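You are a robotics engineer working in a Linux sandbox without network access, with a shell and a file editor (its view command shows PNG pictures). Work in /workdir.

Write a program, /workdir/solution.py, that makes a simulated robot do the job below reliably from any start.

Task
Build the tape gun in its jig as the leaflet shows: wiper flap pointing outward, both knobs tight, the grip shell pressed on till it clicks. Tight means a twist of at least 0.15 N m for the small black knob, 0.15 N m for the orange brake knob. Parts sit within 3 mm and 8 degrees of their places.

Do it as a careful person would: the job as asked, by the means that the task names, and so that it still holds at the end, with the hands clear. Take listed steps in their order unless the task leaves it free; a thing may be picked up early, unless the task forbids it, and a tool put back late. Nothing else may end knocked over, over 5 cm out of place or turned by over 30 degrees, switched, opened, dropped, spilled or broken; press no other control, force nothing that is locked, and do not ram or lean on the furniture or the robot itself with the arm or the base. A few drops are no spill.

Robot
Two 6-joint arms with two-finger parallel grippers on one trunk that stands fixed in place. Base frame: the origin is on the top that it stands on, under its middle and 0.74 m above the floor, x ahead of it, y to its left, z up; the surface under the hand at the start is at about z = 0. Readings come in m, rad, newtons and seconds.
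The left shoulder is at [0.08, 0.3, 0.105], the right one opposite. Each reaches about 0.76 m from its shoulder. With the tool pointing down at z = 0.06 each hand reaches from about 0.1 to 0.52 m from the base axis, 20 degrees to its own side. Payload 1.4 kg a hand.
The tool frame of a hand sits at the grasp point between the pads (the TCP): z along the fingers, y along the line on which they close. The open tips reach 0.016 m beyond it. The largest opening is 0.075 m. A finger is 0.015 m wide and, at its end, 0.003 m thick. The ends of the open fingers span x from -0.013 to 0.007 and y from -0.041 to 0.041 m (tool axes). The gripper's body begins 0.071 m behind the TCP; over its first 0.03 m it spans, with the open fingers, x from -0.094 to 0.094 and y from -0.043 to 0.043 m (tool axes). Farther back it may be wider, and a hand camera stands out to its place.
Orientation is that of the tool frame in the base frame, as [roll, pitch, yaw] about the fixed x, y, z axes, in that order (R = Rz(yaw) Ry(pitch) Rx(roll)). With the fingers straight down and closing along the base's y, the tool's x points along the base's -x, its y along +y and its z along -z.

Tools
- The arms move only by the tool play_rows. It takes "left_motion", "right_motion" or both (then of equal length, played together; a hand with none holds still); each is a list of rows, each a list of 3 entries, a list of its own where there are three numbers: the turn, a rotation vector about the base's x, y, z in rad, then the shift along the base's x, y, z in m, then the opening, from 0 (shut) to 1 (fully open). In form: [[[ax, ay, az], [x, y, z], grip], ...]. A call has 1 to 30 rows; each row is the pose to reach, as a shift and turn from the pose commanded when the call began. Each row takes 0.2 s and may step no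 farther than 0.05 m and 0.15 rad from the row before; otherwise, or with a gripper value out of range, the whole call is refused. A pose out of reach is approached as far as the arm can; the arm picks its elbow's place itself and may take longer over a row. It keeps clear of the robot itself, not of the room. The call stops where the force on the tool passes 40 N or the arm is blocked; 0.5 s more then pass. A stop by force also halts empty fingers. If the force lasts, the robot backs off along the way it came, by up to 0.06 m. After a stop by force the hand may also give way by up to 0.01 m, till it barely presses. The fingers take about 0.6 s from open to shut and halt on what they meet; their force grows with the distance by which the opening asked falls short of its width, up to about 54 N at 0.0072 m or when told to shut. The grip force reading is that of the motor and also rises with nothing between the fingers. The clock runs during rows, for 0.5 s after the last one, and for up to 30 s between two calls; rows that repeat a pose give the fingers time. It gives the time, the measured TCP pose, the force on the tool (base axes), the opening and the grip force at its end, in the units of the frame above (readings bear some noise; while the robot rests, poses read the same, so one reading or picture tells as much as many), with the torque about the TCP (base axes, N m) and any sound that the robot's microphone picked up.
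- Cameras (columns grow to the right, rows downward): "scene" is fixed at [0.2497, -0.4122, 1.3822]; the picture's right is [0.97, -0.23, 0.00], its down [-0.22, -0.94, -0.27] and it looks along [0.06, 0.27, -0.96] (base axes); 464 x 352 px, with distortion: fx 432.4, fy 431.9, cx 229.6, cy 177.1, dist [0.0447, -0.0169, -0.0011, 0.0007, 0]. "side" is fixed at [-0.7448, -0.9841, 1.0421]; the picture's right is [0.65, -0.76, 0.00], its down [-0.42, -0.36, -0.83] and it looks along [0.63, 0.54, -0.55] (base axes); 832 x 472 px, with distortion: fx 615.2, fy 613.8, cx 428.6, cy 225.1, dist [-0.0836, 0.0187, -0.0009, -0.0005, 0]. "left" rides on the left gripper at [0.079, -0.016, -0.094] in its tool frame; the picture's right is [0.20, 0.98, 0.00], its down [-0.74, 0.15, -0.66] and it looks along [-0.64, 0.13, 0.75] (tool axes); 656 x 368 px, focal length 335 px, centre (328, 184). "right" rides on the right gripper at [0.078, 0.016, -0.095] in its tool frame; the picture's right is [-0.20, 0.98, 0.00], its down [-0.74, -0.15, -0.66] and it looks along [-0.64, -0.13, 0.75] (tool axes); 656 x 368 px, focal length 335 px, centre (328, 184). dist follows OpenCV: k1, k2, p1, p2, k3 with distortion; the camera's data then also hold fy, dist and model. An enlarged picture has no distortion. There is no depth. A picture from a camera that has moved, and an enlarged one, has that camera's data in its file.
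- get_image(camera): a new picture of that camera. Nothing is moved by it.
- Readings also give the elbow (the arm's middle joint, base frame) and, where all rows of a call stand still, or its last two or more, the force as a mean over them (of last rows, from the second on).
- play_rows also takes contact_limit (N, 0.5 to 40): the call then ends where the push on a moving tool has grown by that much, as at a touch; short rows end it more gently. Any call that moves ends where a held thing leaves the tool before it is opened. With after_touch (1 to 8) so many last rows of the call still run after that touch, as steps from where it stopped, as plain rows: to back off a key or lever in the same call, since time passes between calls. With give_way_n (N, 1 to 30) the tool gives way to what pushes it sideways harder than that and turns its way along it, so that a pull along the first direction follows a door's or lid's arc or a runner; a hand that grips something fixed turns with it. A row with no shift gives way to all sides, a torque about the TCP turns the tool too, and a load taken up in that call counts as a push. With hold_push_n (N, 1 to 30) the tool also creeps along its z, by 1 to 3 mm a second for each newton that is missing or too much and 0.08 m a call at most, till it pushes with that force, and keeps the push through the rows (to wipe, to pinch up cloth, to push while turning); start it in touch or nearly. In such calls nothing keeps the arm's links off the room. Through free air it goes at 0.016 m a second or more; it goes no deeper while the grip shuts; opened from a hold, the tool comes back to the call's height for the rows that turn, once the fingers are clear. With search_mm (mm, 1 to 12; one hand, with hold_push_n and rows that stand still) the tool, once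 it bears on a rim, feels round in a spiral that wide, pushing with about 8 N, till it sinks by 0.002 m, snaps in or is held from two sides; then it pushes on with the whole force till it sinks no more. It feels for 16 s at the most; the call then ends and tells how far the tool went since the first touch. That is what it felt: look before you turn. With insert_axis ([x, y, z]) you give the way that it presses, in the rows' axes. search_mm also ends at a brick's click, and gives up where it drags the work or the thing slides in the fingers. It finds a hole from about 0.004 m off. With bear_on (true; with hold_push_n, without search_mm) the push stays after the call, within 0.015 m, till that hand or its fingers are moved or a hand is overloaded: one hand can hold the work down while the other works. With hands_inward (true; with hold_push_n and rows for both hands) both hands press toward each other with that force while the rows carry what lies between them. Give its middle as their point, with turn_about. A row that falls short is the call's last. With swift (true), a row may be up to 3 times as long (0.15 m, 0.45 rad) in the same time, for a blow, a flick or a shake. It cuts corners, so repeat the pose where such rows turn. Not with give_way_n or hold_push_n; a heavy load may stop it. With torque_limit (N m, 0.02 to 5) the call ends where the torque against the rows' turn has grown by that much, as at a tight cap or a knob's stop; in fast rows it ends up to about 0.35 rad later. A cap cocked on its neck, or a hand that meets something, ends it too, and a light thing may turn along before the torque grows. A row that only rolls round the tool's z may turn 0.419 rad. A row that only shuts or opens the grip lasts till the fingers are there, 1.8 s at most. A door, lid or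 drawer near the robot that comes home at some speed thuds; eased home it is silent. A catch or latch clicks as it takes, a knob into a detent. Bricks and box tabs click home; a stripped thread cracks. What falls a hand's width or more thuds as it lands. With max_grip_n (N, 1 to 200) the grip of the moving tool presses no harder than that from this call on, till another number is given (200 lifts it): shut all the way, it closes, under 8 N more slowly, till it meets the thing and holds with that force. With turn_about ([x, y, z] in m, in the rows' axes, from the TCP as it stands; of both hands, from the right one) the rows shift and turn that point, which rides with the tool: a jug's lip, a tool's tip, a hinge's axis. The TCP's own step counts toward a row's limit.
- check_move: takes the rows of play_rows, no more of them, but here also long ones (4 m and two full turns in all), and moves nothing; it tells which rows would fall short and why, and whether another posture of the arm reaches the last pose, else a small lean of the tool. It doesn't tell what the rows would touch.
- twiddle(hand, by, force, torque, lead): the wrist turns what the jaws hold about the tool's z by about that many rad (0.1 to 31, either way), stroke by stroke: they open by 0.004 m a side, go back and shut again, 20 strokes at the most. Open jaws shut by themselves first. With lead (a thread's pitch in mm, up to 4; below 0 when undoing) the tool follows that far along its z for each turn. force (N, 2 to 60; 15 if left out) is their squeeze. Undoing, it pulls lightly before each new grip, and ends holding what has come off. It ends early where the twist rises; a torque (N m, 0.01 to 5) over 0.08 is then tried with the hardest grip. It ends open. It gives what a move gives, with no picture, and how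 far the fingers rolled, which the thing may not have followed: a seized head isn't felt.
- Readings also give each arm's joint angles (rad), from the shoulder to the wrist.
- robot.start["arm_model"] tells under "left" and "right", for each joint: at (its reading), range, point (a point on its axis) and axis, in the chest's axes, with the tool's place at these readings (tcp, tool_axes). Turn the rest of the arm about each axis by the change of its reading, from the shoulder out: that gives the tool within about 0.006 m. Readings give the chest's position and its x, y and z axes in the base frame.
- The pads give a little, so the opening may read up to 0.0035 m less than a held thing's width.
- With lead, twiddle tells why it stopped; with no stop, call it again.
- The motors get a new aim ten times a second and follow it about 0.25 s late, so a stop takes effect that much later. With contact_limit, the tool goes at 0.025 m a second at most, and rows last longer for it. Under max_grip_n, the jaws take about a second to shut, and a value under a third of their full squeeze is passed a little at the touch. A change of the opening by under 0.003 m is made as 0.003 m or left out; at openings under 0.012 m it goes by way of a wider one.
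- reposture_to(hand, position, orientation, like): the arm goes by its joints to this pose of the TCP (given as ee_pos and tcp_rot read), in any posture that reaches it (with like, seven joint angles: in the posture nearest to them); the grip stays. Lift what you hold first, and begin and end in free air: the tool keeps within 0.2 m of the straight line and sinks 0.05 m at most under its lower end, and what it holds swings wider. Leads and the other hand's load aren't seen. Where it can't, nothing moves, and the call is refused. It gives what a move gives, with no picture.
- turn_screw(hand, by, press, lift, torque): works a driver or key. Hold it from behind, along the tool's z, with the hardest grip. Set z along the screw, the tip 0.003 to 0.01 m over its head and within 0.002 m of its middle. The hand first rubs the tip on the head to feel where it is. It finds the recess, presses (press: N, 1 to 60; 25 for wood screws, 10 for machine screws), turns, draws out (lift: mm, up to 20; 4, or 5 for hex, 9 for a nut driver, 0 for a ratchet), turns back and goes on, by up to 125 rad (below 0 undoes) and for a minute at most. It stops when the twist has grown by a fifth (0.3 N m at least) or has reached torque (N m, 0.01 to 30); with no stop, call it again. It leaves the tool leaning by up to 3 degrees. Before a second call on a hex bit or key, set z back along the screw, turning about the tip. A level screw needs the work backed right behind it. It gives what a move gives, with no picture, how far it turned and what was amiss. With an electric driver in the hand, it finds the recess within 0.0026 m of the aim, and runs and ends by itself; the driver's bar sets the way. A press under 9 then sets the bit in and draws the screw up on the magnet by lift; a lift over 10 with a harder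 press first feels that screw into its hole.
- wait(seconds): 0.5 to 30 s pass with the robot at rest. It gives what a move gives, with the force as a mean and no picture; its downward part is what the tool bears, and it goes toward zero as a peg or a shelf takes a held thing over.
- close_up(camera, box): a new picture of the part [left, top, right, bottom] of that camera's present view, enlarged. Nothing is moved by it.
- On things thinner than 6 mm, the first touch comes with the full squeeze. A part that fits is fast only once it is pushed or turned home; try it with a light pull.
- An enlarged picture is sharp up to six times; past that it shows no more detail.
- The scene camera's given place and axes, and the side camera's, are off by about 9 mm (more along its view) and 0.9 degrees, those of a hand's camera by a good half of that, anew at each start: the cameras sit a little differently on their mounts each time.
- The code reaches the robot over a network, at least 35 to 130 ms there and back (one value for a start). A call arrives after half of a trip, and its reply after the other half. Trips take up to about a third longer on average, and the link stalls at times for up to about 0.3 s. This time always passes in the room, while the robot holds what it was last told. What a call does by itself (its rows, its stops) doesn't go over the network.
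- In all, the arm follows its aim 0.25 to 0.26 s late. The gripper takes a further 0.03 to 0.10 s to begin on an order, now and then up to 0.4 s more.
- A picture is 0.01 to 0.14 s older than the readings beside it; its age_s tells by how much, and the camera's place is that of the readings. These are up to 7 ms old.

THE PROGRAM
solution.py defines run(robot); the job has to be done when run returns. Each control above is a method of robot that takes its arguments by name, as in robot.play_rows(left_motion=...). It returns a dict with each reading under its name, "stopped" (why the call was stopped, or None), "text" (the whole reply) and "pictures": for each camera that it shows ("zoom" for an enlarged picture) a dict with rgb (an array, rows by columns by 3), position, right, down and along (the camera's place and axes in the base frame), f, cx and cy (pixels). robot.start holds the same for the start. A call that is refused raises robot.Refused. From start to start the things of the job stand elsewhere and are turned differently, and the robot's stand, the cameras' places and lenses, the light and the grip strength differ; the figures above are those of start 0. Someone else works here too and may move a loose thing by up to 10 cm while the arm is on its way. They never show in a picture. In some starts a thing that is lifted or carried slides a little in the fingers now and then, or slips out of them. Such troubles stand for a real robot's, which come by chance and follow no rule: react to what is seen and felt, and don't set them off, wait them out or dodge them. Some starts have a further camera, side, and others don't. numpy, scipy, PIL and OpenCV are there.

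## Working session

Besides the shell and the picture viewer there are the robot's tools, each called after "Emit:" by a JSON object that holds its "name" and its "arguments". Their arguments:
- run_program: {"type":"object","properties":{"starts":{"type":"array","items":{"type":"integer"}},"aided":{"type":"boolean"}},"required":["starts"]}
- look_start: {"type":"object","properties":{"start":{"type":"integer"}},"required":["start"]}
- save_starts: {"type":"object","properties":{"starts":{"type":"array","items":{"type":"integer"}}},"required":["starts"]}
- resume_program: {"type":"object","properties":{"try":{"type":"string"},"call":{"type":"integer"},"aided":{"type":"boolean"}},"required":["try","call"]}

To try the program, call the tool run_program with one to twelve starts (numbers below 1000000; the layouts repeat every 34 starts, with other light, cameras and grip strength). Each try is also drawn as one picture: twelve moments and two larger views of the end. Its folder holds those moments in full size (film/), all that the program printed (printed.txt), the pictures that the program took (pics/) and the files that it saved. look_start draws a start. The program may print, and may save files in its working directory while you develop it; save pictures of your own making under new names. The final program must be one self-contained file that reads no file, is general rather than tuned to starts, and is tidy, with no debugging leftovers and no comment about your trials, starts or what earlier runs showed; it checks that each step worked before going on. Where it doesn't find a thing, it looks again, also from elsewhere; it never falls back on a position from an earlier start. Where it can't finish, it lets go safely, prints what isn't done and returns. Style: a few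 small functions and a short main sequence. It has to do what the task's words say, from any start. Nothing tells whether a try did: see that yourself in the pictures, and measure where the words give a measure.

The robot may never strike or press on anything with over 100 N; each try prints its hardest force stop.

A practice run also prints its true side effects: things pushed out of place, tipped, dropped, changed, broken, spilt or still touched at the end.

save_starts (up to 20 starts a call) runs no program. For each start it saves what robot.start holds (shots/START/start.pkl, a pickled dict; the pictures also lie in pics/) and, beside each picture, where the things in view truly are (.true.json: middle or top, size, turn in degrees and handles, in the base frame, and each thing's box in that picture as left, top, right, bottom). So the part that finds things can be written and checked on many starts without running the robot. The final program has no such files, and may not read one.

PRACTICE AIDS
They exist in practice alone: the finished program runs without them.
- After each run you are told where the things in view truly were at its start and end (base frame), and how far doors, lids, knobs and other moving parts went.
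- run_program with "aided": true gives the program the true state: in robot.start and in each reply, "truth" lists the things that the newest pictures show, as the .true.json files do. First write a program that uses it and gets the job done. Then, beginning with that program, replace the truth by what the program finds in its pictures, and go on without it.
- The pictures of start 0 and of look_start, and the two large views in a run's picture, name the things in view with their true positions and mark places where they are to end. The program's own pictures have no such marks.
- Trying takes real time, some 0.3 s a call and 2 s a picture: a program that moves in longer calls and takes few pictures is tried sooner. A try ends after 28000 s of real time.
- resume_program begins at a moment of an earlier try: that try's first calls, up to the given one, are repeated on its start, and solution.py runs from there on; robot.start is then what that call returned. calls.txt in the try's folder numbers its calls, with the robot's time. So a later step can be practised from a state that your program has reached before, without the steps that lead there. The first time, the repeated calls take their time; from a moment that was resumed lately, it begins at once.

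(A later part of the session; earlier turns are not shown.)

Emit:
{"name": "run_program", "arguments": {"starts": [238,239,240,243,244,245,247,248,249,223,225,228]}}

```text
start 238: the program ran to its end; ended at 1572 s after 661 calls; force stops 0; side effects: none; picture: runs/046_start238/film.png
truly, at the start (base frame, m): pressure roller middle [0.344, 0.298, 0.025], turned -97.0 degrees; guide roller middle [0.196, 0.119, 0.025], turned 70.0 degrees; tape wiper middle [0.352, 0.208, 0.025], turned 45.0 degrees; roller cover middle [0.381, 0.09, 0.019], turned -98.0 degrees; tape hub middle [0.496, -0.359, 0.026], turned -19.0 degrees; small tape roll middle [0.397, -0.345, 0.024], turned -170.0 degrees; retaining disc middle [0.277, -0.422, 0.007], turned 65.0 degrees; small black knob middle [0.508, -0.047, 0.008], turned -37.0 degrees; orange brake knob middle [0.17, -0.155, 0.008], turned -20.0 degrees; grip shell middle [0.496, -0.14, 0.008], turned 88.0 degrees; tape gun frame middle [0.344, -0.134, 0.053], turned 0.0 degrees; tape gun leaflet middle [0.691, -0.159, 0.133], turned -96.0 degrees
truly, at the end (base frame, m): pressure roller middle [0.29, -0.096, 0.04], turned -166.0 degrees; guide roller middle [0.324, -0.108, 0.04], turned -11.0 degrees; tape wiper middle [0.27, -0.054, 0.04], turned 0.0 degrees; roller cover middle [0.304, -0.079, 0.071], turned 0.0 degrees; tape hub middle [0.385, -0.068, 0.041], turned 18.0 degrees; small tape roll middle [0.385, -0.068, 0.042], turned -132.0 degrees; retaining disc middle [0.385, -0.068, 0.073], turned 23.0 degrees; small black knob middle [0.318, -0.054, 0.083], turned -42.0 degrees; orange brake knob middle [0.385, -0.068, 0.088], turned 20.0 degrees; grip shell middle [0.38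, -0.182, 0.048], turned 180.0 degrees
The tape gun is built.

start 239: the program ran to its end; ended at 1528 s after 680 calls; force stops 0; side effects: none; picture: runs/046_start239/film.png
truly, at the start (base frame, m): pressure roller middle [0.165, 0.076, 0.025], turned 37.0 degrees; guide roller middle [0.44, 0.339, 0.025], turned 33.0 degrees; tape wiper middle [0.204, 0.0, 0.025], turned 94.0 degrees; roller cover middle [0.413, 0.24, 0.02], turned -90.0 degrees; tape hub middle [0.221, -0.097, 0.026], turned 104.0 degrees; small tape roll middle [0.509, -0.273, 0.024], turned 87.0 degrees; retaining disc middle [0.481, -0.102, 0.007], turned 69.0 degrees; small black knob middle [0.462, 0.047, 0.008], turned 114.0 degrees; orange brake knob middle [0.468, 0.11, 0.008], turned 55.0 degrees; grip shell middle [0.406, -0.218, 0.008], turned 114.0 degrees; tape gun frame middle [0.344, 0.016, 0.053], turned 0.0 degrees; tape gun leaflet middle [0.653, 0.126, 0.133], turned -96.0 degrees
truly, at the end (base frame, m): pressure roller middle [0.29, 0.054, 0.04], turned 87.0 degrees; guide roller middle [0.325, 0.042, 0.04], turned -9.0 degrees; tape wiper middle [0.27, 0.095, 0.04], turned 0.0 degrees; roller cover middle [0.305, 0.07, 0.071], turned 0.0 degrees; tape hub middle [0.385, 0.082, 0.041], turned 96.0 degrees; small tape roll middle [0.386, 0.081, 0.042], turned -174.0 degrees; retaining disc middle [0.385, 0.082, 0.073], turned 98.0 degrees; small black knob middle [0.318, 0.096, 0.083], turned 79.0 degrees; orange brake knob middle [0.385, 0.082, 0.088], turned 15.0 degrees; grip shell middle [0.38, -0.032, 0.048], turned -180.0 degrees
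The tape gun is built.

start 240: the program ran to its end; ended at 1517 s after 655 calls; force stops 0; side effects: none; picture: runs/046_start240/film.png
truly, at the start (base frame, m): pressure roller middle [0.455, 0.1, 0.025], turned -100.0 degrees; guide roller middle [0.523, -0.301, 0.025], turned 2.0 degrees; tape wiper middle [0.49, -0.196, 0.025], turned 39.0 degrees; roller cover middle [0.413, -0.06, 0.02], turned -90.0 degrees; tape hub middle [0.539, -0.558, 0.026], turned -120.0 degrees; small tape roll middle [0.145, -0.512, 0.024], turned 98.0 degrees; retaining disc middle [0.261, -0.475, 0.007], turned 122.0 degrees; small black knob middle [0.321, 0.035, 0.008], turned -146.0 degrees; orange brake knob middle [0.218, -0.372, 0.008], turned 89.0 degrees; grip shell middle [0.508, -0.387, 0.008], turned -11.0 degrees; tape gun frame middle [0.344, -0.284, 0.053], turned 0.0 degrees
truly, at the end (base frame, m): pressure roller middle [0.29, -0.246, 0.04], turned 160.0 degrees; guide roller middle [0.324, -0.257, 0.04], turned -5.0 degrees; tape wiper middle [0.27, -0.204, 0.04], turned 1.0 degrees; roller cover middle [0.304, -0.23, 0.071], turned 0.0 degrees; tape hub middle [0.385, -0.218, 0.041], turned -111.0 degrees; small tape roll middle [0.386, -0.219, 0.042], turned 179.0 degrees; retaining disc middle [0.386, -0.218, 0.073], turned 171.0 degrees; small black knob middle [0.318, -0.204, 0.083], turned -163.0 degrees; orange brake knob middle [0.385, -0.218, 0.088], turned -157.0 degrees; grip shell middle [0.38, -0.332, 0.048], turned 0.0 degrees; tape gun frame middle [0.344, -0.284, 0.053], turned 0.0 degrees
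The tape gun is built.

start 243: the program ran to its end; ended at 1648 s after 717 calls; force stops 0; side effects: none; picture: runs/046_start243/film.png
truly, at the start (base frame, m): pressure roller middle [0.388, 0.169, 0.025], turned -61.0 degrees; guide roller middle [0.48, 0.079, 0.025], turned 99.0 degrees; tape wiper middle [0.374, 0.394, 0.025], turned 176.0 degrees; roller cover middle [0.377, 0.24, 0.019], turned -92.0 degrees; tape hub middle [0.284, -0.155, 0.026], turned -65.0 degrees; small tape roll middle [0.531, -0.149, 0.024], turned 96.0 degrees; retaining disc middle [0.183, -0.187, 0.007], turned 23.0 degrees; small black knob middle [0.552, 0.098, 0.008], turned 53.0 degrees; orange brake knob middle [0.223, -0.015, 0.008], turned -35.0 degrees; grip shell middle [0.425, -0.147, 0.008], turned 131.0 degrees; tape gun frame middle [0.344, 0.016, 0.053], turned 0.0 degrees; tape gun leaflet middle [0.705, 0.073, 0.133], turned -90.0 degrees
truly, at the end (base frame, m): pressure roller middle [0.29, 0.054, 0.04], turned -71.0 degrees; guide roller middle [0.324, 0.042, 0.04], turned 120.0 degrees; tape wiper middle [0.271, 0.095, 0.04], turned 0.0 degrees; roller cover middle [0.305, 0.07, 0.071], turned 0.0 degrees; tape hub middle [0.386, 0.082, 0.041], turned -34.0 degrees; small tape roll middle [0.386, 0.082, 0.042], turned 176.0 degrees; retaining disc middle [0.386, 0.082, 0.073], turned 63.0 degrees; small black knob middle [0.318, 0.096, 0.083], turned 19.0 degrees; orange brake knob middle [0.385, 0.082, 0.088], turned 80.0 degrees; grip shell middle [0.38, -0.032, 0.048], turned -180.0 degrees
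The tape gun is built.

start 244: the program ran to its end; ended at 1664 s after 713 calls; force stops 0; side effects: none; picture: runs/046_start244/film.png
truly, at the start (base frame, m): pressure roller middle [0.114, 0.001, 0.025], turned 153.0 degrees; guide roller middle [0.537, -0.036, 0.025], turned -74.0 degrees; tape wiper middle [0.264, -0.03, 0.008], turned 162.0 degrees; roller cover middle [0.413, 0.04, 0.02], turned -90.0 degrees; tape hub middle [0.508, -0.125, 0.026], turned -43.0 degrees; small tape roll middle [0.31, -0.495, 0.024], turned 153.0 degrees; retaining disc middle [0.218, -0.43, 0.007], turned -17.0 degrees; small black knob middle [0.486, -0.051, 0.008], turned 63.0 degrees; orange brake knob middle [0.333, -0.017, 0.008], turned -109.0 degrees; grip shell middle [0.475, -0.449, 0.008], turned -132.0 degrees; tape gun frame middle [0.344, -0.184, 0.053], turned 0.0 degrees; tape gun leaflet middle [0.674, -0.243, 0.133], turned -88.0 degrees
truly, at the end (base frame, m): pressure roller middle [0.29, -0.145, 0.04], turned 52.0 degrees; guide roller middle [0.325, -0.158, 0.04], turned -128.0 degrees; tape wiper middle [0.27, -0.103, 0.04], turned -1.0 degrees; roller cover middle [0.304, -0.129, 0.071], turned 0.0 degrees; tape hub middle [0.385, -0.117, 0.041], turned -63.0 degrees; small tape roll middle [0.385, -0.116, 0.042], turned -136.0 degrees; retaining disc middle [0.386, -0.117, 0.073], turned 163.0 degrees; small black knob middle [0.318, -0.104, 0.083], turned 76.0 degrees; orange brake knob middle [0.385, -0.118, 0.088], turned -99.0 degrees; grip shell middle [0.38, -0.232, 0.048], turned 0.0 degrees
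A step went wrong: the wiper lay where no grasp could take it.
The tape gun is built.

start 245: the program ran to its end; ended at 1608 s after 705 calls; force stops 0; side effects: none; picture: runs/046_start245/film.png
truly, at the start (base frame, m): pressure roller middle [0.4, 0.305, 0.025], turned 45.0 degrees; guide roller middle [0.301, 0.067, 0.025], turned -160.0 degrees; tape wiper middle [0.186, 0.155, 0.025], turned -34.0 degrees; roller cover middle [0.412, 0.14, 0.02], turned -94.0 degrees; tape hub middle [0.165, -0.44, 0.026], turned 39.0 degrees; small tape roll middle [0.49, -0.292, 0.024], turned -96.0 degrees; retaining disc middle [0.201, -0.208, 0.007], turned 12.0 degrees; small black knob middle [0.337, 0.356, 0.008], turned -98.0 degrees; orange brake knob middle [0.466, -0.107, 0.008], turned -35.0 degrees; grip shell middle [0.348, -0.282, 0.008], turned -102.0 degrees; tape gun frame middle [0.344, -0.084, 0.053], turned 0.0 degrees; tape gun leaflet middle [0.701, 0.018, 0.133], turned -90.0 degrees
truly, at the end (base frame, m): pressure roller middle [0.29, -0.045, 0.04], turned 15.0 degrees; guide roller middle [0.324, -0.058, 0.04], turned 132.0 degrees; tape wiper middle [0.27, -0.004, 0.04], turned 0.0 degrees; roller cover middle [0.304, -0.03, 0.071], turned 0.0 degrees; tape hub middle [0.385, -0.018, 0.041], turned 9.0 degrees; small tape roll middle [0.384, -0.019, 0.042], turned -66.0 degrees; retaining disc middle [0.385, -0.018, 0.073], turned 37.0 degrees; small black knob middle [0.318, -0.004, 0.083], turned -161.0 degrees; orange brake knob middle [0.385, -0.017, 0.088], turned -42.0 degrees; grip shell middle [0.38, -0.132, 0.048], turned 0.0 degrees
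The tape gun is built.

start 247: the program ran to its end; ended at 1411 s after 633 calls; force stops 0; side effects: none; picture: runs/046_start247/film.png
truly, at the start (base frame, m): pressure roller middle [0.245, 0.547, 0.025], turned -88.0 degrees; guide roller middle [0.288, 0.59, 0.025], turned 94.0 degrees; tape wiper middle [0.183, 0.14, 0.025], turned -14.0 degrees; roller cover middle [0.38, 0.44, 0.019], turned -85.0 degrees; tape hub middle [0.339, -0.036, 0.026], turned -163.0 degrees; small tape roll middle [0.245, -0.122, 0.024], turned -48.0 degrees; retaining disc middle [0.453, -0.082, 0.007], turned 32.0 degrees; small black knob middle [0.166, 0.196, 0.008], turned 164.0 degrees; orange brake knob middle [0.223, -0.004, 0.008], turned -165.0 degrees; grip shell middle [0.528, 0.06, 0.008], turned 45.0 degrees; tape gun frame middle [0.344, 0.216, 0.053], turned 0.0 degrees; tape gun leaflet middle [0.604, 0.344, 0.133], turned -86.0 degrees
truly, at the end (base frame, m): pressure roller middle [0.29, 0.254, 0.04], turned -157.0 degrees; guide roller middle [0.324, 0.242, 0.04], turned 23.0 degrees; tape wiper middle [0.27, 0.296, 0.04], turned 0.0 degrees; roller cover middle [0.305, 0.27, 0.071], turned 0.0 degrees; tape hub middle [0.385, 0.282, 0.041], turned -111.0 degrees; small tape roll middle [0.384, 0.282, 0.042], turned 22.0 degrees; retaining disc middle [0.386, 0.282, 0.073], turned 71.0 degrees; small black knob middle [0.318, 0.296, 0.083], turned -43.0 degrees; orange brake knob middle [0.385, 0.282, 0.088], turned -103.0 degrees; grip shell middle [0.38, 0.168, 0.048], turned 1.0 degrees
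The tape gun is built.

start 248: the program ran to its end; ended at 1584 s after 693 calls; force stops 0; side effects: none; picture: runs/046_start248/film.png
truly, at the start (base frame, m): pressure roller middle [0.463, 0.324, 0.025], turned -163.0 degrees; guide roller middle [0.126, 0.015, 0.025], turned 43.0 degrees; tape wiper middle [0.453, 0.156, 0.025], turned -135.0 degrees; roller cover middle [0.329, 0.194, 0.019], turned -91.0 degrees; tape hub middle [0.432, 0.045, 0.026], turned 23.0 degrees; small tape roll middle [0.429, -0.188, 0.024], turned -99.0 degrees; retaining disc middle [0.21, -0.217, 0.007], turned 167.0 degrees; small black knob middle [0.128, 0.061, 0.008], turned 51.0 degrees; orange brake knob middle [0.467, -0.258, 0.008], turned -146.0 degrees; grip shell middle [0.467, -0.371, 0.008], turned 141.0 degrees; tape gun frame middle [0.294, -0.034, 0.053], turned 0.0 degrees; tape gun leaflet middle [0.629, -0.045, 0.133], turned -93.0 degrees
truly, at the end (base frame, m): pressure roller middle [0.24, 0.004, 0.04], turned 172.0 degrees; guide roller middle [0.274, -0.009, 0.04], turned 82.0 degrees; tape wiper middle [0.22, 0.046, 0.04], turned 0.0 degrees; roller cover middle [0.254, 0.02, 0.071], turned 0.0 degrees; tape hub middle [0.335, 0.031, 0.041], turned 11.0 degrees; small tape roll middle [0.335, 0.031, 0.042], turned -89.0 degrees; retaining disc middle [0.335, 0.032, 0.073], turned 67.0 degrees; small black knob middle [0.268, 0.046, 0.083], turned 17.0 degrees; orange brake knob middle [0.335, 0.032, 0.088], turned -99.0 degrees; grip shell middle [0.33, -0.082, 0.048], turned 180.0 degrees
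The tape gun is built.

start 249: the program ran to its end; ended at 1688 s after 732 calls; force stops 0; side effects: none; picture: runs/046_start249/film.png
truly, at the start (base frame, m): pressure roller middle [0.33, 0.352, 0.025], turned 41.0 degrees; guide roller middle [0.214, 0.04, 0.025], turned -179.0 degrees; tape wiper middle [0.267, 0.368, 0.025], turned -166.0 degrees; roller cover middle [0.416, 0.242, 0.02], turned -94.0 degrees; tape hub middle [0.527, -0.04, 0.026], turned -156.0 degrees; small tape roll middle [0.315, -0.325, 0.024], turned 124.0 degrees; retaining disc middle [0.215, -0.157, 0.007], turned -80.0 degrees; small black knob middle [0.528, 0.055, 0.008], turned -25.0 degrees; orange brake knob middle [0.115, -0.114, 0.008], turned 139.0 degrees; grip shell middle [0.413, -0.163, 0.008], turned -120.0 degrees; tape gun frame middle [0.344, 0.016, 0.053], turned 0.0 degrees; tape gun leaflet middle [0.685, 0.154, 0.133], turned -88.0 degrees
truly, at the end (base frame, m): pressure roller middle [0.29, 0.054, 0.04], turned -1.0 degrees; guide roller middle [0.324, 0.042, 0.04], turned -147.0 degrees; tape wiper middle [0.27, 0.095, 0.04], turned 1.0 degrees; roller cover middle [0.304, 0.07, 0.071], turned 0.0 degrees; small tape roll middle [0.385, 0.082, 0.042], turned 142.0 degrees; retaining disc middle [0.385, 0.082, 0.073], turned -45.0 degrees; small black knob middle [0.318, 0.096, 0.083], turned -46.0 degrees; orange brake knob middle [0.385, 0.082, 0.088], turned -162.0 degrees; grip shell middle [0.38, -0.032, 0.048], turned 0.0 degrees
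A step went wrong: the retaining disc is not where it was.
The tape gun is built.

start 223: the program ran to its end; ended at 1460 s after 643 calls; force stops 0; side effects: none; picture: runs/046_start223/film.png
truly, at the start (base frame, m): pressure roller middle [0.215, 0.133, 0.025], turned -17.0 degrees; guide roller middle [0.279, 0.42, 0.025], turned 59.0 degrees; tape wiper middle [0.266, -0.065, 0.025], turned 49.0 degrees; roller cover middle [0.408, 0.333, 0.02], turned -92.0 degrees; tape hub middle [0.373, -0.038, 0.026], turned 136.0 degrees; small tape roll middle [0.505, 0.162, 0.024], turned 33.0 degrees; retaining disc middle [0.525, -0.008, 0.007], turned -87.0 degrees; small black knob middle [0.479, 0.261, 0.008], turned 62.0 degrees; orange brake knob middle [0.45, -0.199, 0.008], turned 88.0 degrees; grip shell middle [0.363, -0.194, 0.008], turned -123.0 degrees; tape gun frame middle [0.344, 0.116, 0.053], turned 0.0 degrees; tape gun leaflet middle [0.689, 0.099, 0.133], turned -86.0 degrees
truly, at the end (base frame, m): pressure roller middle [0.29, 0.154, 0.04], turned 3.0 degrees; guide roller middle [0.324, 0.143, 0.04], turned -1.0 degrees; tape wiper middle [0.271, 0.196, 0.04], turned 0.0 degrees; roller cover middle [0.305, 0.171, 0.071], turned 0.0 degrees; tape hub middle [0.385, 0.182, 0.041], turned 154.0 degrees; small tape roll middle [0.384, 0.183, 0.042], turned 33.0 degrees; retaining disc middle [0.385, 0.182, 0.073], turned -107.0 degrees; small black knob middle [0.318, 0.196, 0.083], turned 17.0 degrees; orange brake knob middle [0.385, 0.182, 0.088], turned 82.0 degrees; grip shell middle [0.38, 0.068, 0.048], turned 0.0 degrees
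The tape gun is built.

start 225: the program ran to its end; ended at 1587 s after 683 calls; force stops 0; side effects: none; picture: runs/046_start225/film.png
truly, at the start (base frame, m): pressure roller middle [0.215, 0.316, 0.025], turned -69.0 degrees; guide roller middle [0.492, 0.314, 0.025], turned 45.0 degrees; tape wiper middle [0.169, 0.021, 0.025], turned 71.0 degrees; roller cover middle [0.379, 0.139, 0.019], turned -101.0 degrees; tape hub middle [0.517, -0.147, 0.026], turned 107.0 degrees; small tape roll middle [0.493, -0.263, 0.024], turned -164.0 degrees; retaining disc middle [0.35, -0.285, 0.007], turned -108.0 degrees; small black knob middle [0.263, 0.227, 0.008], turned 53.0 degrees; orange brake knob middle [0.128, -0.07, 0.008], turned 52.0 degrees; grip shell middle [0.504, -0.374, 0.008], turned 154.0 degrees; tape gun frame middle [0.344, -0.084, 0.053], turned 0.0 degrees; tape gun leaflet middle [0.687, -0.094, 0.133], turned -84.0 degrees
truly, at the end (base frame, m): pressure roller middle [0.291, -0.046, 0.04], turned 121.0 degrees; guide roller middle [0.324, -0.059, 0.04], turned 24.0 degrees; tape wiper middle [0.27, -0.004, 0.04], turned 0.0 degrees; roller cover middle [0.304, -0.03, 0.071], turned 0.0 degrees; tape hub middle [0.385, -0.018, 0.041], turned 97.0 degrees; small tape roll middle [0.385, -0.02, 0.042], turned -143.0 degrees; retaining disc middle [0.385, -0.018, 0.073], turned -69.0 degrees; small black knob middle [0.318, -0.004, 0.083], turned 16.0 degrees; orange brake knob middle [0.385, -0.018, 0.088], turned 79.0 degrees; grip shell middle [0.38, -0.132, 0.048], turned -180.0 degrees
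The tape gun is built.

start 228: the program ran to its end; ended at 1522 s after 671 calls; force stops 0; side effects: none; picture: runs/046_start228/film.png
truly, at the start (base frame, m): pressure roller middle [0.405, 0.238, 0.025], turned -126.0 degrees; guide roller middle [0.545, 0.289, 0.025], turned -171.0 degrees; tape wiper middle [0.212, 0.15, 0.025], turned 149.0 degrees; roller cover middle [0.394, 0.136, 0.02], turned -95.0 degrees; tape hub middle [0.419, -0.325, 0.026], turned 81.0 degrees; small tape roll middle [0.485, -0.196, 0.024], turned 93.0 degrees; retaining disc middle [0.239, -0.274, 0.007], turned 168.0 degrees; small black knob middle [0.266, 0.245, 0.008], turned 80.0 degrees; orange brake knob middle [0.329, -0.276, 0.008], turned -11.0 degrees; grip shell middle [0.314, -0.44, 0.008], turned 106.0 degrees; tape gun frame middle [0.344, -0.084, 0.053], turned 0.0 degrees; tape gun leaflet middle [0.649, 0.043, 0.133], turned -90.0 degrees
truly, at the end (base frame, m): pressure roller middle [0.29, -0.046, 0.04], turned -144.0 degrees; guide roller middle [0.324, -0.059, 0.04], turned 121.0 degrees; tape wiper middle [0.27, -0.003, 0.04], turned -4.0 degrees; roller cover middle [0.304, -0.03, 0.071], turned 0.0 degrees; tape hub middle [0.385, -0.019, 0.041], turned 103.0 degrees; small tape roll middle [0.384, -0.019, 0.042], turned 114.0 degrees; retaining disc middle [0.384, -0.019, 0.073], turned 88.0 degrees; small black knob middle [0.318, -0.004, 0.083], turned 16.0 degrees; orange brake knob middle [0.385, -0.018, 0.088], turned 18.0 degrees; grip shell middle [0.38, -0.132, 0.048], turned -180.0 degrees
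The tape gun is built.
```

View /workdir/runs/046_start249/film.png

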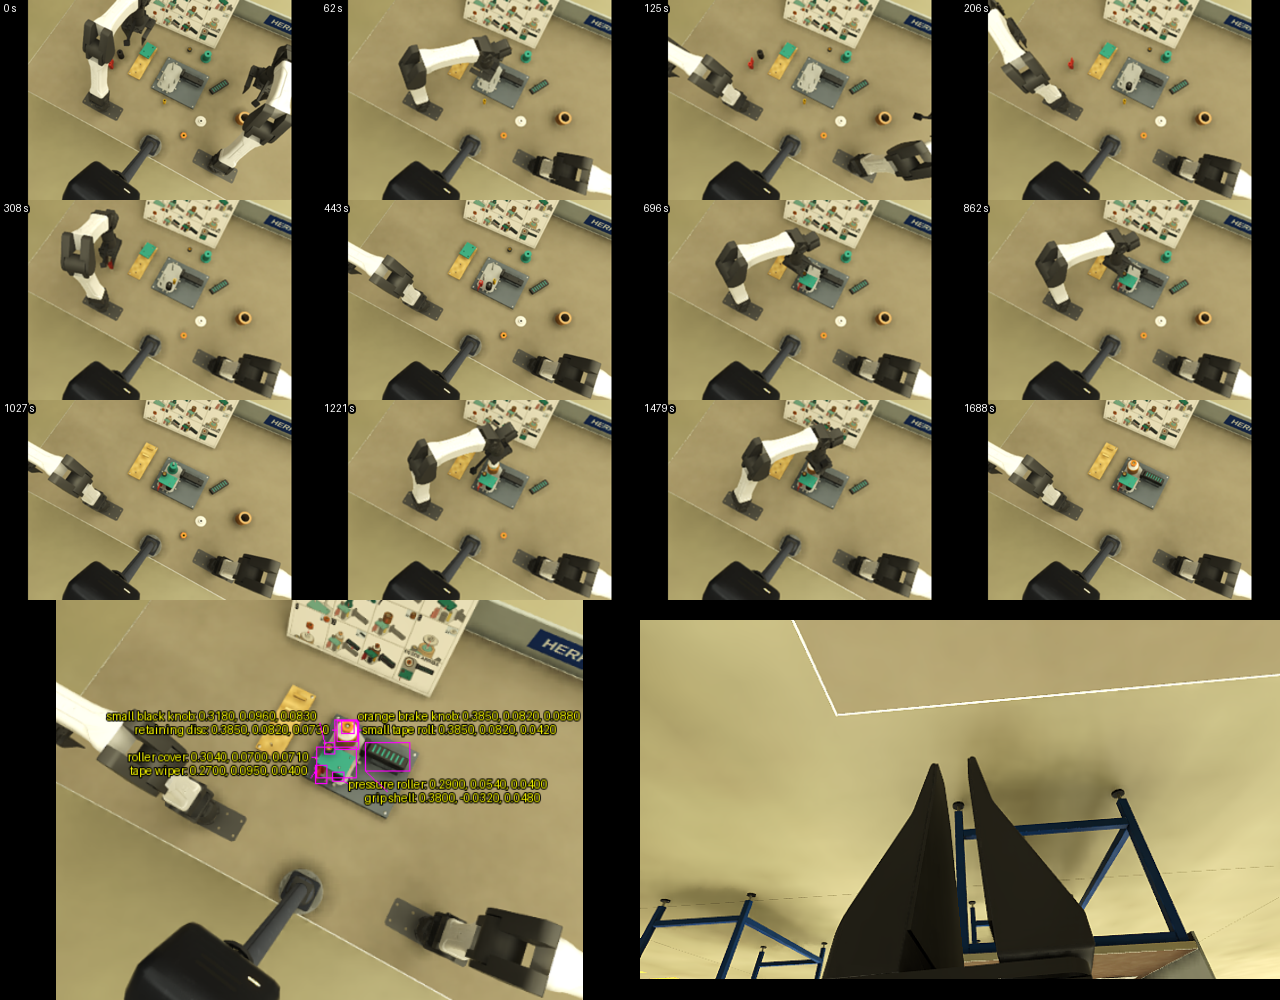

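```bash
cd /workdir && ls runs/046_start249 runs/046_start249/film && cmp solution.py ck/final_c.py && echo same; for d in runs/046_*; do ls $d/pics | grep -c side; done | tr '\n' ' '
```

```text
runs/046_start249:
calls.txt
film
film.png
pics
printed.txt
solution.py

runs/046_start249/film:
00_0s.png
01_62s.png
02_125s.png
03_206s.png
04_308s.png
05_443s.png
06_696s.png
07_862s.png
08_1027s.png
09_1221s.png
10_1479s.png
11_1688s.png
same
2 2 2 2 2 2 2 2 2 2 2 2 
```

Emit:
{"name": "run_program", "arguments": {"starts": [229,234,500123,731902,88417,913377,264051,47730,655208,309946,172583,840661]}}

```text
start 229: the program ran to its end; ended at 1461 s after 649 calls; force stops 0; side effects: none; picture: runs/047_start229/film.png
truly, at the start (base frame, m): pressure roller middle [0.183, 0.077, 0.025], turned 19.0 degrees; guide roller middle [0.253, 0.013, 0.025], turned -28.0 degrees; tape wiper middle [0.198, 0.016, 0.025], turned -11.0 degrees; roller cover middle [0.332, 0.095, 0.019], turned -91.0 degrees; tape hub middle [0.471, -0.066, 0.026], turned 92.0 degrees; small tape roll middle [0.44, -0.252, 0.024], turned 12.0 degrees; retaining disc middle [0.127, -0.1, 0.007], turned -139.0 degrees; small black knob middle [0.453, -0.001, 0.008], turned -121.0 degrees; orange brake knob middle [0.223, -0.344, 0.008], turned 24.0 degrees; grip shell middle [0.491, -0.394, 0.008], turned -161.0 degrees; tape gun frame middle [0.294, -0.134, 0.053], turned 0.0 degrees; tape gun leaflet middle [0.628, 0.015, 0.133], turned -88.0 degrees
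truly, at the end (base frame, m): pressure roller middle [0.239, -0.096, 0.04], turned -59.0 degrees; guide roller middle [0.274, -0.108, 0.04], turned -75.0 degrees; tape wiper middle [0.22, -0.055, 0.04], turned 0.0 degrees; roller cover middle [0.253, -0.08, 0.071], turned 0.0 degrees; tape hub middle [0.334, -0.068, 0.041], turned 65.0 degrees; small tape roll middle [0.334, -0.069, 0.042], turned 47.0 degrees; retaining disc middle [0.334, -0.068, 0.073], turned -79.0 degrees; small black knob middle [0.268, -0.054, 0.083], turned -165.0 degrees; orange brake knob middle [0.335, -0.068, 0.088], turned 138.0 degrees; grip shell middle [0.33, -0.182, 0.048], turned 0.0 degrees
The tape gun is built.

start 234: the program ran to its end; ended at 1404 s after 643 calls; force stops 0; side effects: none; picture: runs/047_start234/film.png
truly, at the start (base frame, m): pressure roller middle [0.355, 0.612, 0.025], turned -64.0 degrees; guide roller middle [0.287, 0.504, 0.025], turned 25.0 degrees; tape wiper middle [0.178, 0.451, 0.025], turned 123.0 degrees; roller cover middle [0.407, 0.434, 0.02], turned -88.0 degrees; tape hub middle [0.132, -0.06, 0.026], turned -22.0 degrees; small tape roll middle [0.428, -0.036, 0.024], turned -5.0 degrees; retaining disc middle [0.366, -0.13, 0.007], turned -81.0 degrees; small black knob middle [0.476, 0.284, 0.008], turned 159.0 degrees; orange brake knob middle [0.458, 0.034, 0.008], turned -64.0 degrees; grip shell middle [0.145, 0.132, 0.008], turned -93.0 degrees; tape gun frame middle [0.344, 0.216, 0.053], turned 0.0 degrees; tape gun leaflet middle [0.676, 0.296, 0.133], turned -83.0 degrees
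truly, at the end (base frame, m): pressure roller middle [0.29, 0.254, 0.04], turned -42.0 degrees; guide roller middle [0.324, 0.242, 0.04], turned -55.0 degrees; tape wiper middle [0.271, 0.296, 0.04], turned 0.0 degrees; roller cover middle [0.304, 0.27, 0.071], turned 0.0 degrees; tape hub middle [0.385, 0.282, 0.041], turned 48.0 degrees; small tape roll middle [0.385, 0.281, 0.042], turned 24.0 degrees; retaining disc middle [0.385, 0.282, 0.073], turned -32.0 degrees; small black knob middle [0.318, 0.296, 0.083], turned -166.0 degrees; orange brake knob middle [0.385, 0.282, 0.088], turned -42.0 degrees; grip shell middle [0.38, 0.168, 0.048], turned 0.0 degrees
The tape gun is built.

start 500123: the program ran to its end; ended at 1613 s after 723 calls; force stops 0; side effects: none; picture: runs/047_start500123/film.png
truly, at the start (base frame, m): pressure roller middle [0.522, -0.007, 0.025], turned -6.0 degrees; guide roller middle [0.498, 0.042, 0.025], turned 2.0 degrees; tape wiper middle [0.303, 0.109, 0.025], turned -9.0 degrees; roller cover middle [0.413, 0.04, 0.02], turned -90.0 degrees; tape hub middle [0.304, -0.468, 0.026], turned 132.0 degrees; small tape roll middle [0.483, -0.384, 0.024], turned -134.0 degrees; retaining disc middle [0.343, -0.355, 0.007], turned 177.0 degrees; small black knob middle [0.259, 0.186, 0.008], turned 18.0 degrees; orange brake knob middle [0.279, -0.55, 0.008], turned 141.0 degrees; grip shell middle [0.493, -0.099, 0.008], turned 108.0 degrees; tape gun frame middle [0.344, -0.184, 0.053], turned 0.0 degrees; tape gun leaflet middle [0.671, -0.1, 0.133], turned -89.0 degrees
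truly, at the end (base frame, m): pressure roller middle [0.29, -0.147, 0.04], turned -17.0 degrees; guide roller middle [0.325, -0.158, 0.04], turned -54.0 degrees; tape wiper middle [0.27, -0.104, 0.04], turned 0.0 degrees; roller cover middle [0.304, -0.13, 0.071], turned 0.0 degrees; tape hub middle [0.384, -0.118, 0.041], turned -168.0 degrees; small tape roll middle [0.384, -0.119, 0.042], turned -95.0 degrees; retaining disc middle [0.385, -0.118, 0.073], turned -143.0 degrees; small black knob middle [0.318, -0.104, 0.083], turned -43.0 degrees; orange brake knob middle [0.385, -0.118, 0.088], turned -162.0 degrees; grip shell middle [0.38, -0.232, 0.048], turned -180.0 degrees
The tape gun is built.

start 731902: the program ran to its end; ended at 1632 s after 756 calls; force stops 0; side effects: none; picture: runs/047_start731902/film.png
truly, at the start (base frame, m): pressure roller middle [0.15, 0.421, 0.025], turned -91.0 degrees; guide roller middle [0.496, 0.534, 0.025], turned -80.0 degrees; tape wiper middle [0.372, 0.528, 0.025], turned -130.0 degrees; roller cover middle [0.413, 0.44, 0.02], turned -90.0 degrees; tape hub middle [0.41, 0.021, 0.026], turned -4.0 degrees; small tape roll middle [0.426, -0.178, 0.024], turned 81.0 degrees; retaining disc middle [0.129, -0.038, 0.007], turned -31.0 degrees; small black knob middle [0.2, 0.295, 0.008], turned 53.0 degrees; orange brake knob middle [0.323, 0.011, 0.008], turned 160.0 degrees; grip shell middle [0.18, 0.074, 0.008], turned -89.0 degrees; tape gun frame middle [0.344, 0.216, 0.053], turned 0.0 degrees
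truly, at the end (base frame, m): pressure roller middle [0.291, 0.255, 0.04], turned 117.0 degrees; guide roller middle [0.325, 0.242, 0.04], turned -141.0 degrees; tape wiper middle [0.271, 0.297, 0.04], turned -1.0 degrees; roller cover middle [0.304, 0.27, 0.071], turned 0.0 degrees; tape hub middle [0.385, 0.282, 0.041], turned 41.0 degrees; small tape roll middle [0.384, 0.282, 0.042], turned 160.0 degrees; retaining disc middle [0.386, 0.283, 0.073], turned 48.0 degrees; small black knob middle [0.318, 0.296, 0.083], turned 76.0 degrees; orange brake knob middle [0.385, 0.282, 0.088], turned -163.0 degrees; grip shell middle [0.38, 0.168, 0.048], turned -180.0 degrees
The tape gun is built.

start 88417: the program ran to its end; ended at 1581 s after 705 calls; force stops 0; side effects: none; picture: runs/047_start88417/film.png
truly, at the start (base frame, m): pressure roller middle [0.522, -0.007, 0.025], turned -6.0 degrees; guide roller middle [0.498, 0.042, 0.025], turned 2.0 degrees; tape wiper middle [0.303, 0.109, 0.025], turned -9.0 degrees; roller cover middle [0.413, 0.04, 0.02], turned -90.0 degrees; tape hub middle [0.304, -0.468, 0.026], turned 132.0 degrees; small tape roll middle [0.483, -0.384, 0.024], turned -134.0 degrees; retaining disc middle [0.343, -0.355, 0.007], turned 177.0 degrees; small black knob middle [0.259, 0.186, 0.008], turned 18.0 degrees; orange brake knob middle [0.279, -0.55, 0.008], turned 141.0 degrees; grip shell middle [0.493, -0.099, 0.008], turned 108.0 degrees; tape gun frame middle [0.344, -0.184, 0.053], turned 0.0 degrees; tape gun leaflet middle [0.671, -0.1, 0.133], turned -89.0 degrees
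truly, at the end (base frame, m): pressure roller middle [0.29, -0.147, 0.04], turned -15.0 degrees; guide roller middle [0.324, -0.158, 0.04], turned -53.0 degrees; tape wiper middle [0.27, -0.103, 0.04], turned 0.0 degrees; roller cover middle [0.303, -0.13, 0.071], turned 0.0 degrees; tape hub middle [0.384, -0.118, 0.041], turned -167.0 degrees; small tape roll middle [0.384, -0.118, 0.042], turned -94.0 degrees; retaining disc middle [0.385, -0.118, 0.073], turned -143.0 degrees; small black knob middle [0.318, -0.104, 0.083], turned -42.0 degrees; orange brake knob middle [0.385, -0.118, 0.088], turned -161.0 degrees; grip shell middle [0.38, -0.232, 0.048], turned -180.0 degrees
The tape gun is built.

start 913377: the program ran to its end; ended at 1661 s after 742 calls; force stops 0; side effects: none; picture: runs/047_start913377/film.png
truly, at the start (base frame, m): pressure roller middle [0.165, 0.076, 0.025], turned 37.0 degrees; guide roller middle [0.44, 0.339, 0.025], turned 33.0 degrees; tape wiper middle [0.204, 0.0, 0.025], turned 94.0 degrees; roller cover middle [0.413, 0.24, 0.02], turned -90.0 degrees; tape hub middle [0.221, -0.097, 0.026], turned 104.0 degrees; small tape roll middle [0.509, -0.273, 0.024], turned 87.0 degrees; retaining disc middle [0.481, -0.102, 0.007], turned 69.0 degrees; small black knob middle [0.462, 0.047, 0.008], turned 114.0 degrees; orange brake knob middle [0.468, 0.11, 0.008], turned 55.0 degrees; grip shell middle [0.406, -0.218, 0.008], turned 114.0 degrees; tape gun frame middle [0.344, 0.016, 0.053], turned 0.0 degrees; tape gun leaflet middle [0.653, 0.126, 0.133], turned -96.0 degrees
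truly, at the end (base frame, m): pressure roller middle [0.29, 0.053, 0.04], turned 76.0 degrees; guide roller middle [0.325, 0.042, 0.04], turned 12.0 degrees; tape wiper middle [0.27, 0.096, 0.04], turned 0.0 degrees; roller cover middle [0.304, 0.07, 0.071], turned 0.0 degrees; tape hub middle [0.385, 0.082, 0.041], turned 131.0 degrees; small tape roll middle [0.385, 0.083, 0.042], turned -179.0 degrees; retaining disc middle [0.385, 0.082, 0.073], turned 99.0 degrees; small black knob middle [0.318, 0.096, 0.083], turned 78.0 degrees; orange brake knob middle [0.385, 0.082, 0.088], turned 18.0 degrees; grip shell middle [0.38, -0.032, 0.048], turned -180.0 degrees
A step went wrong: the guide roller slipped out of the fingers.
A step went wrong: the cover slipped out of the fingers.
A step went wrong: the grip shell is not where it was.
The tape gun is built.

start 264051: the program ran to its end; ended at 1564 s after 698 calls; force stops 0; side effects: none; picture: runs/047_start264051/film.png
truly, at the start (base frame, m): pressure roller middle [0.4, 0.305, 0.025], turned 45.0 degrees; guide roller middle [0.301, 0.067, 0.025], turned -160.0 degrees; tape wiper middle [0.186, 0.155, 0.025], turned -34.0 degrees; roller cover middle [0.412, 0.14, 0.02], turned -94.0 degrees; tape hub middle [0.165, -0.44, 0.026], turned 39.0 degrees; small tape roll middle [0.49, -0.292, 0.024], turned -96.0 degrees; retaining disc middle [0.201, -0.208, 0.007], turned 12.0 degrees; small black knob middle [0.337, 0.356, 0.008], turned -98.0 degrees; orange brake knob middle [0.466, -0.107, 0.008], turned -35.0 degrees; grip shell middle [0.348, -0.282, 0.008], turned -102.0 degrees; tape gun frame middle [0.344, -0.084, 0.053], turned 0.0 degrees; tape gun leaflet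 middle [0.701, 0.018, 0.133], turned -90.0 degrees
truly, at the end (base frame, m): pressure roller middle [0.289, -0.046, 0.04], turned 14.0 degrees; guide roller middle [0.325, -0.058, 0.04], turned 131.0 degrees; tape wiper middle [0.27, -0.004, 0.04], turned 0.0 degrees; roller cover middle [0.305, -0.03, 0.071], turned 0.0 degrees; tape hub middle [0.385, -0.018, 0.041], turned 9.0 degrees; small tape roll middle [0.386, -0.019, 0.042], turned -66.0 degrees; retaining disc middle [0.385, -0.018, 0.073], turned 39.0 degrees; small black knob middle [0.318, -0.004, 0.083], turned -162.0 degrees; orange brake knob middle [0.385, -0.018, 0.088], turned -41.0 degrees; grip shell middle [0.38, -0.132, 0.048], turned 0.0 degrees
The tape gun is built.

start 47730: the program ran to its end; ended at 1572 s after 683 calls; force stops 0; side effects: none; picture: runs/047_start47730/film.png
truly, at the start (base frame, m): pressure roller middle [0.31, 0.221, 0.025], turned -116.0 degrees; guide roller middle [0.411, 0.369, 0.025], turned 124.0 degrees; tape wiper middle [0.483, 0.029, 0.025], turned 127.0 degrees; roller cover middle [0.413, 0.14, 0.02], turned -90.0 degrees; tape hub middle [0.351, -0.244, 0.026], turned 66.0 degrees; small tape roll middle [0.41, -0.407, 0.024], turned 24.0 degrees; retaining disc middle [0.177, -0.029, 0.007], turned 127.0 degrees; small black knob middle [0.204, 0.04, 0.008], turned 24.0 degrees; orange brake knob middle [0.128, -0.214, 0.008], turned 7.0 degrees; grip shell middle [0.513, -0.18, 0.008], turned 51.0 degrees; tape gun frame middle [0.344, -0.084, 0.053], turned 0.0 degrees; tape gun leaflet middle [0.711, -0.067, 0.133], turned -88.0 degrees
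truly, at the end (base frame, m): pressure roller middle [0.29, -0.046, 0.04], turned -128.0 degrees; guide roller middle [0.324, -0.059, 0.04], turned 93.0 degrees; tape wiper middle [0.271, -0.005, 0.04], turned 1.0 degrees; roller cover middle [0.304, -0.031, 0.071], turned 0.0 degrees; tape hub middle [0.385, -0.018, 0.041], turned 37.0 degrees; small tape roll middle [0.384, -0.018, 0.042], turned 75.0 degrees; retaining disc middle [0.385, -0.018, 0.073], turned 107.0 degrees; small black knob middle [0.318, -0.004, 0.083], turned -42.0 degrees; orange brake knob middle [0.385, -0.018, 0.088], turned 141.0 degrees; grip shell middle [0.38, -0.132, 0.048], turned -180.0 degrees
The tape gun is built.

start 655208: the program ran to its end; ended at 1759 s after 770 calls; force stops 0; side effects: none; picture: runs/047_start655208/film.png
truly, at the start (base frame, m): pressure roller middle [0.31, 0.221, 0.025], turned -116.0 degrees; guide roller middle [0.411, 0.369, 0.025], turned 124.0 degrees; tape wiper middle [0.483, 0.029, 0.025], turned 127.0 degrees; roller cover middle [0.413, 0.14, 0.02], turned -90.0 degrees; tape hub middle [0.351, -0.244, 0.026], turned 66.0 degrees; small tape roll middle [0.41, -0.407, 0.024], turned 24.0 degrees; retaining disc middle [0.177, -0.029, 0.007], turned 127.0 degrees; small black knob middle [0.204, 0.04, 0.008], turned 24.0 degrees; orange brake knob middle [0.128, -0.214, 0.008], turned 7.0 degrees; grip shell middle [0.513, -0.18, 0.008], turned 51.0 degrees; tape gun frame middle [0.344, -0.084, 0.053], turned 0.0 degrees; tape gun leaflet middle [0.711, -0.067, 0.133], turned -88.0 degrees
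truly, at the end (base frame, m): pressure roller middle [0.289, -0.047, 0.04], turned -145.0 degrees; guide roller middle [0.323, -0.058, 0.04], turned 93.0 degrees; tape wiper middle [0.27, -0.004, 0.04], turned 0.0 degrees; roller cover middle [0.303, -0.031, 0.071], turned 0.0 degrees; tape hub middle [0.385, -0.018, 0.041], turned 103.0 degrees; small tape roll middle [0.385, -0.018, 0.042], turned 74.0 degrees; retaining disc middle [0.385, -0.018, 0.073], turned 97.0 degrees; small black knob middle [0.318, -0.004, 0.083], turned 18.0 degrees; orange brake knob middle [0.385, -0.018, 0.088], turned 138.0 degrees; grip shell middle [0.38, -0.132, 0.048], turned -180.0 degrees
A step went wrong: the pressure roller is not where it was.
The tape gun is built.

start 309946: the program ran to its end; ended at 1422 s after 657 calls; force stops 0; side effects: none; picture: runs/047_start309946/film.png
truly, at the start (base frame, m): pressure roller middle [0.455, 0.1, 0.025], turned -100.0 degrees; guide roller middle [0.523, -0.301, 0.025], turned 2.0 degrees; tape wiper middle [0.49, -0.196, 0.025], turned 39.0 degrees; roller cover middle [0.413, -0.06, 0.02], turned -90.0 degrees; tape hub middle [0.539, -0.558, 0.026], turned -120.0 degrees; small tape roll middle [0.145, -0.512, 0.024], turned 98.0 degrees; retaining disc middle [0.261, -0.475, 0.007], turned 122.0 degrees; small black knob middle [0.321, 0.035, 0.008], turned -146.0 degrees; orange brake knob middle [0.218, -0.372, 0.008], turned 89.0 degrees; grip shell middle [0.508, -0.387, 0.008], turned -11.0 degrees; tape gun frame middle [0.344, -0.284, 0.053], turned 0.0 degrees
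truly, at the end (base frame, m): pressure roller middle [0.29, -0.247, 0.04], turned -141.0 degrees; guide roller middle [0.323, -0.258, 0.04], turned 3.0 degrees; tape wiper middle [0.27, -0.204, 0.04], turned 0.0 degrees; roller cover middle [0.304, -0.23, 0.071], turned 0.0 degrees; tape hub middle [0.384, -0.218, 0.041], turned -111.0 degrees; small tape roll middle [0.384, -0.219, 0.042], turned 178.0 degrees; retaining disc middle [0.384, -0.218, 0.073], turned 170.0 degrees; small black knob middle [0.318, -0.204, 0.083], turned -163.0 degrees; orange brake knob middle [0.385, -0.218, 0.088], turned -162.0 degrees; grip shell middle [0.38, -0.332, 0.048], turned 0.0 degrees; tape gun frame middle [0.344, -0.284, 0.053], turned 0.0 degrees
The tape gun is built.

start 172583: the program ran to its end; ended at 1654 s after 751 calls; force stops 0; side effects: none; picture: runs/047_start172583/film.png
truly, at the start (base frame, m): pressure roller middle [0.167, 0.046, 0.025], turned -163.0 degrees; guide roller middle [0.511, -0.099, 0.025], turned 111.0 degrees; tape wiper middle [0.39, 0.036, 0.025], turned 153.0 degrees; roller cover middle [0.386, -0.054, 0.02], turned -87.0 degrees; tape hub middle [0.349, -0.432, 0.026], turned 76.0 degrees; small tape roll middle [0.597, -0.465, 0.024], turned 140.0 degrees; retaining disc middle [0.343, -0.522, 0.007], turned -63.0 degrees; small black knob middle [0.458, -0.205, 0.008], turned 119.0 degrees; orange brake knob middle [0.459, -0.422, 0.008], turned 110.0 degrees; grip shell middle [0.498, -0.288, 0.008], turned -9.0 degrees; tape gun frame middle [0.344, -0.284, 0.053], turned 0.0 degrees
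truly, at the end (base frame, m): pressure roller middle [0.29, -0.245, 0.04], turned 107.0 degrees; guide roller middle [0.325, -0.258, 0.04], turned 72.0 degrees; tape wiper middle [0.271, -0.203, 0.04], turned 0.0 degrees; roller cover middle [0.305, -0.23, 0.071], turned 0.0 degrees; tape hub middle [0.385, -0.218, 0.041], turned 146.0 degrees; small tape roll middle [0.384, -0.218, 0.042], turned 154.0 degrees; retaining disc middle [0.385, -0.218, 0.073], turned -13.0 degrees; small black knob middle [0.318, -0.204, 0.083], turned 134.0 degrees; orange brake knob middle [0.385, -0.218, 0.088], turned 139.0 degrees; grip shell middle [0.38, -0.332, 0.048], turned 180.0 degrees; tape gun frame middle [0.344, -0.284, 0.053], turned 0.0 degrees
A step went wrong: the tape roll slipped out of the fingers.
A step went wrong: the grip shell is not where it was.
The tape gun is built.

start 840661: the program ran to its end; ended at 1760 s after 779 calls; force stops 0; side effects: none; picture: runs/047_start840661/film.png
truly, at the start (base frame, m): pressure roller middle [0.33, 0.352, 0.025], turned 41.0 degrees; guide roller middle [0.214, 0.04, 0.025], turned -179.0 degrees; tape wiper middle [0.267, 0.368, 0.025], turned -166.0 degrees; roller cover middle [0.416, 0.242, 0.02], turned -94.0 degrees; tape hub middle [0.527, -0.04, 0.026], turned -156.0 degrees; small tape roll middle [0.315, -0.325, 0.024], turned 124.0 degrees; retaining disc middle [0.215, -0.157, 0.007], turned -80.0 degrees; small black knob middle [0.528, 0.055, 0.008], turned -25.0 degrees; orange brake knob middle [0.115, -0.114, 0.008], turned 139.0 degrees; grip shell middle [0.413, -0.163, 0.008], turned -120.0 degrees; tape gun frame middle [0.344, 0.016, 0.053], turned 0.0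 degrees; tape gun leaflet middle [0.685, 0.154, 0.133], turned -88.0 degrees
truly, at the end (base frame, m): pressure roller middle [0.29, 0.054, 0.04], turned -117.0 degrees; guide roller middle [0.323, 0.042, 0.04], turned -149.0 degrees; tape wiper middle [0.27, 0.096, 0.04], turned 0.0 degrees; roller cover middle [0.304, 0.07, 0.071], turned 0.0 degrees; tape hub middle [0.384, 0.082, 0.041], turned -106.0 degrees; small tape roll middle [0.384, 0.081, 0.042], turned 144.0 degrees; retaining disc middle [0.385, 0.082, 0.073], turned -40.0 degrees; small black knob middle [0.318, 0.096, 0.083], turned -46.0 degrees; orange brake knob middle [0.385, 0.082, 0.088], turned -160.0 degrees; grip shell middle [0.38, -0.032, 0.048], turned 0.0 degrees
A step went wrong: the pressure roller slipped out of the fingers.
A step went wrong: the cover slipped out of the fingers.
A step went wrong: the black knob is not where it was.
The tape gun is built.
```

```bash
cd /workdir && cmp solution.py runs/047_start840661/solution.py && cmp solution.py runs/046_start238/solution.py && echo "solution.py is the file that was run"; grep -H "went wrong\|Not done" runs/04[67]_*/printed.txt | sed 's#runs/##; s#/printed.txt##'; echo built: $(grep -l "The tape gun is built" runs/04[67]_*/printed.txt | wc -l)
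```

```text
solution.py is the file that was run
046_start244:A step went wrong: the wiper lay where no grasp could take it.
046_start249:A step went wrong: the retaining disc is not where it was.
047_start172583:A step went wrong: the tape roll slipped out of the fingers.
047_start172583:A step went wrong: the grip shell is not where it was.
047_start655208:A step went wrong: the pressure roller is not where it was.
047_start840661:A step went wrong: the pressure roller slipped out of the fingers.
047_start840661:A step went wrong: the cover slipped out of the fingers.
047_start840661:A step went wrong: the black knob is not where it was.
047_start913377:A step went wrong: the guide roller slipped out of the fingers.
047_start913377:A step went wrong: the cover slipped out of the fingers.
047_start913377:A step went wrong: the grip shell is not where it was.
built: 24
```

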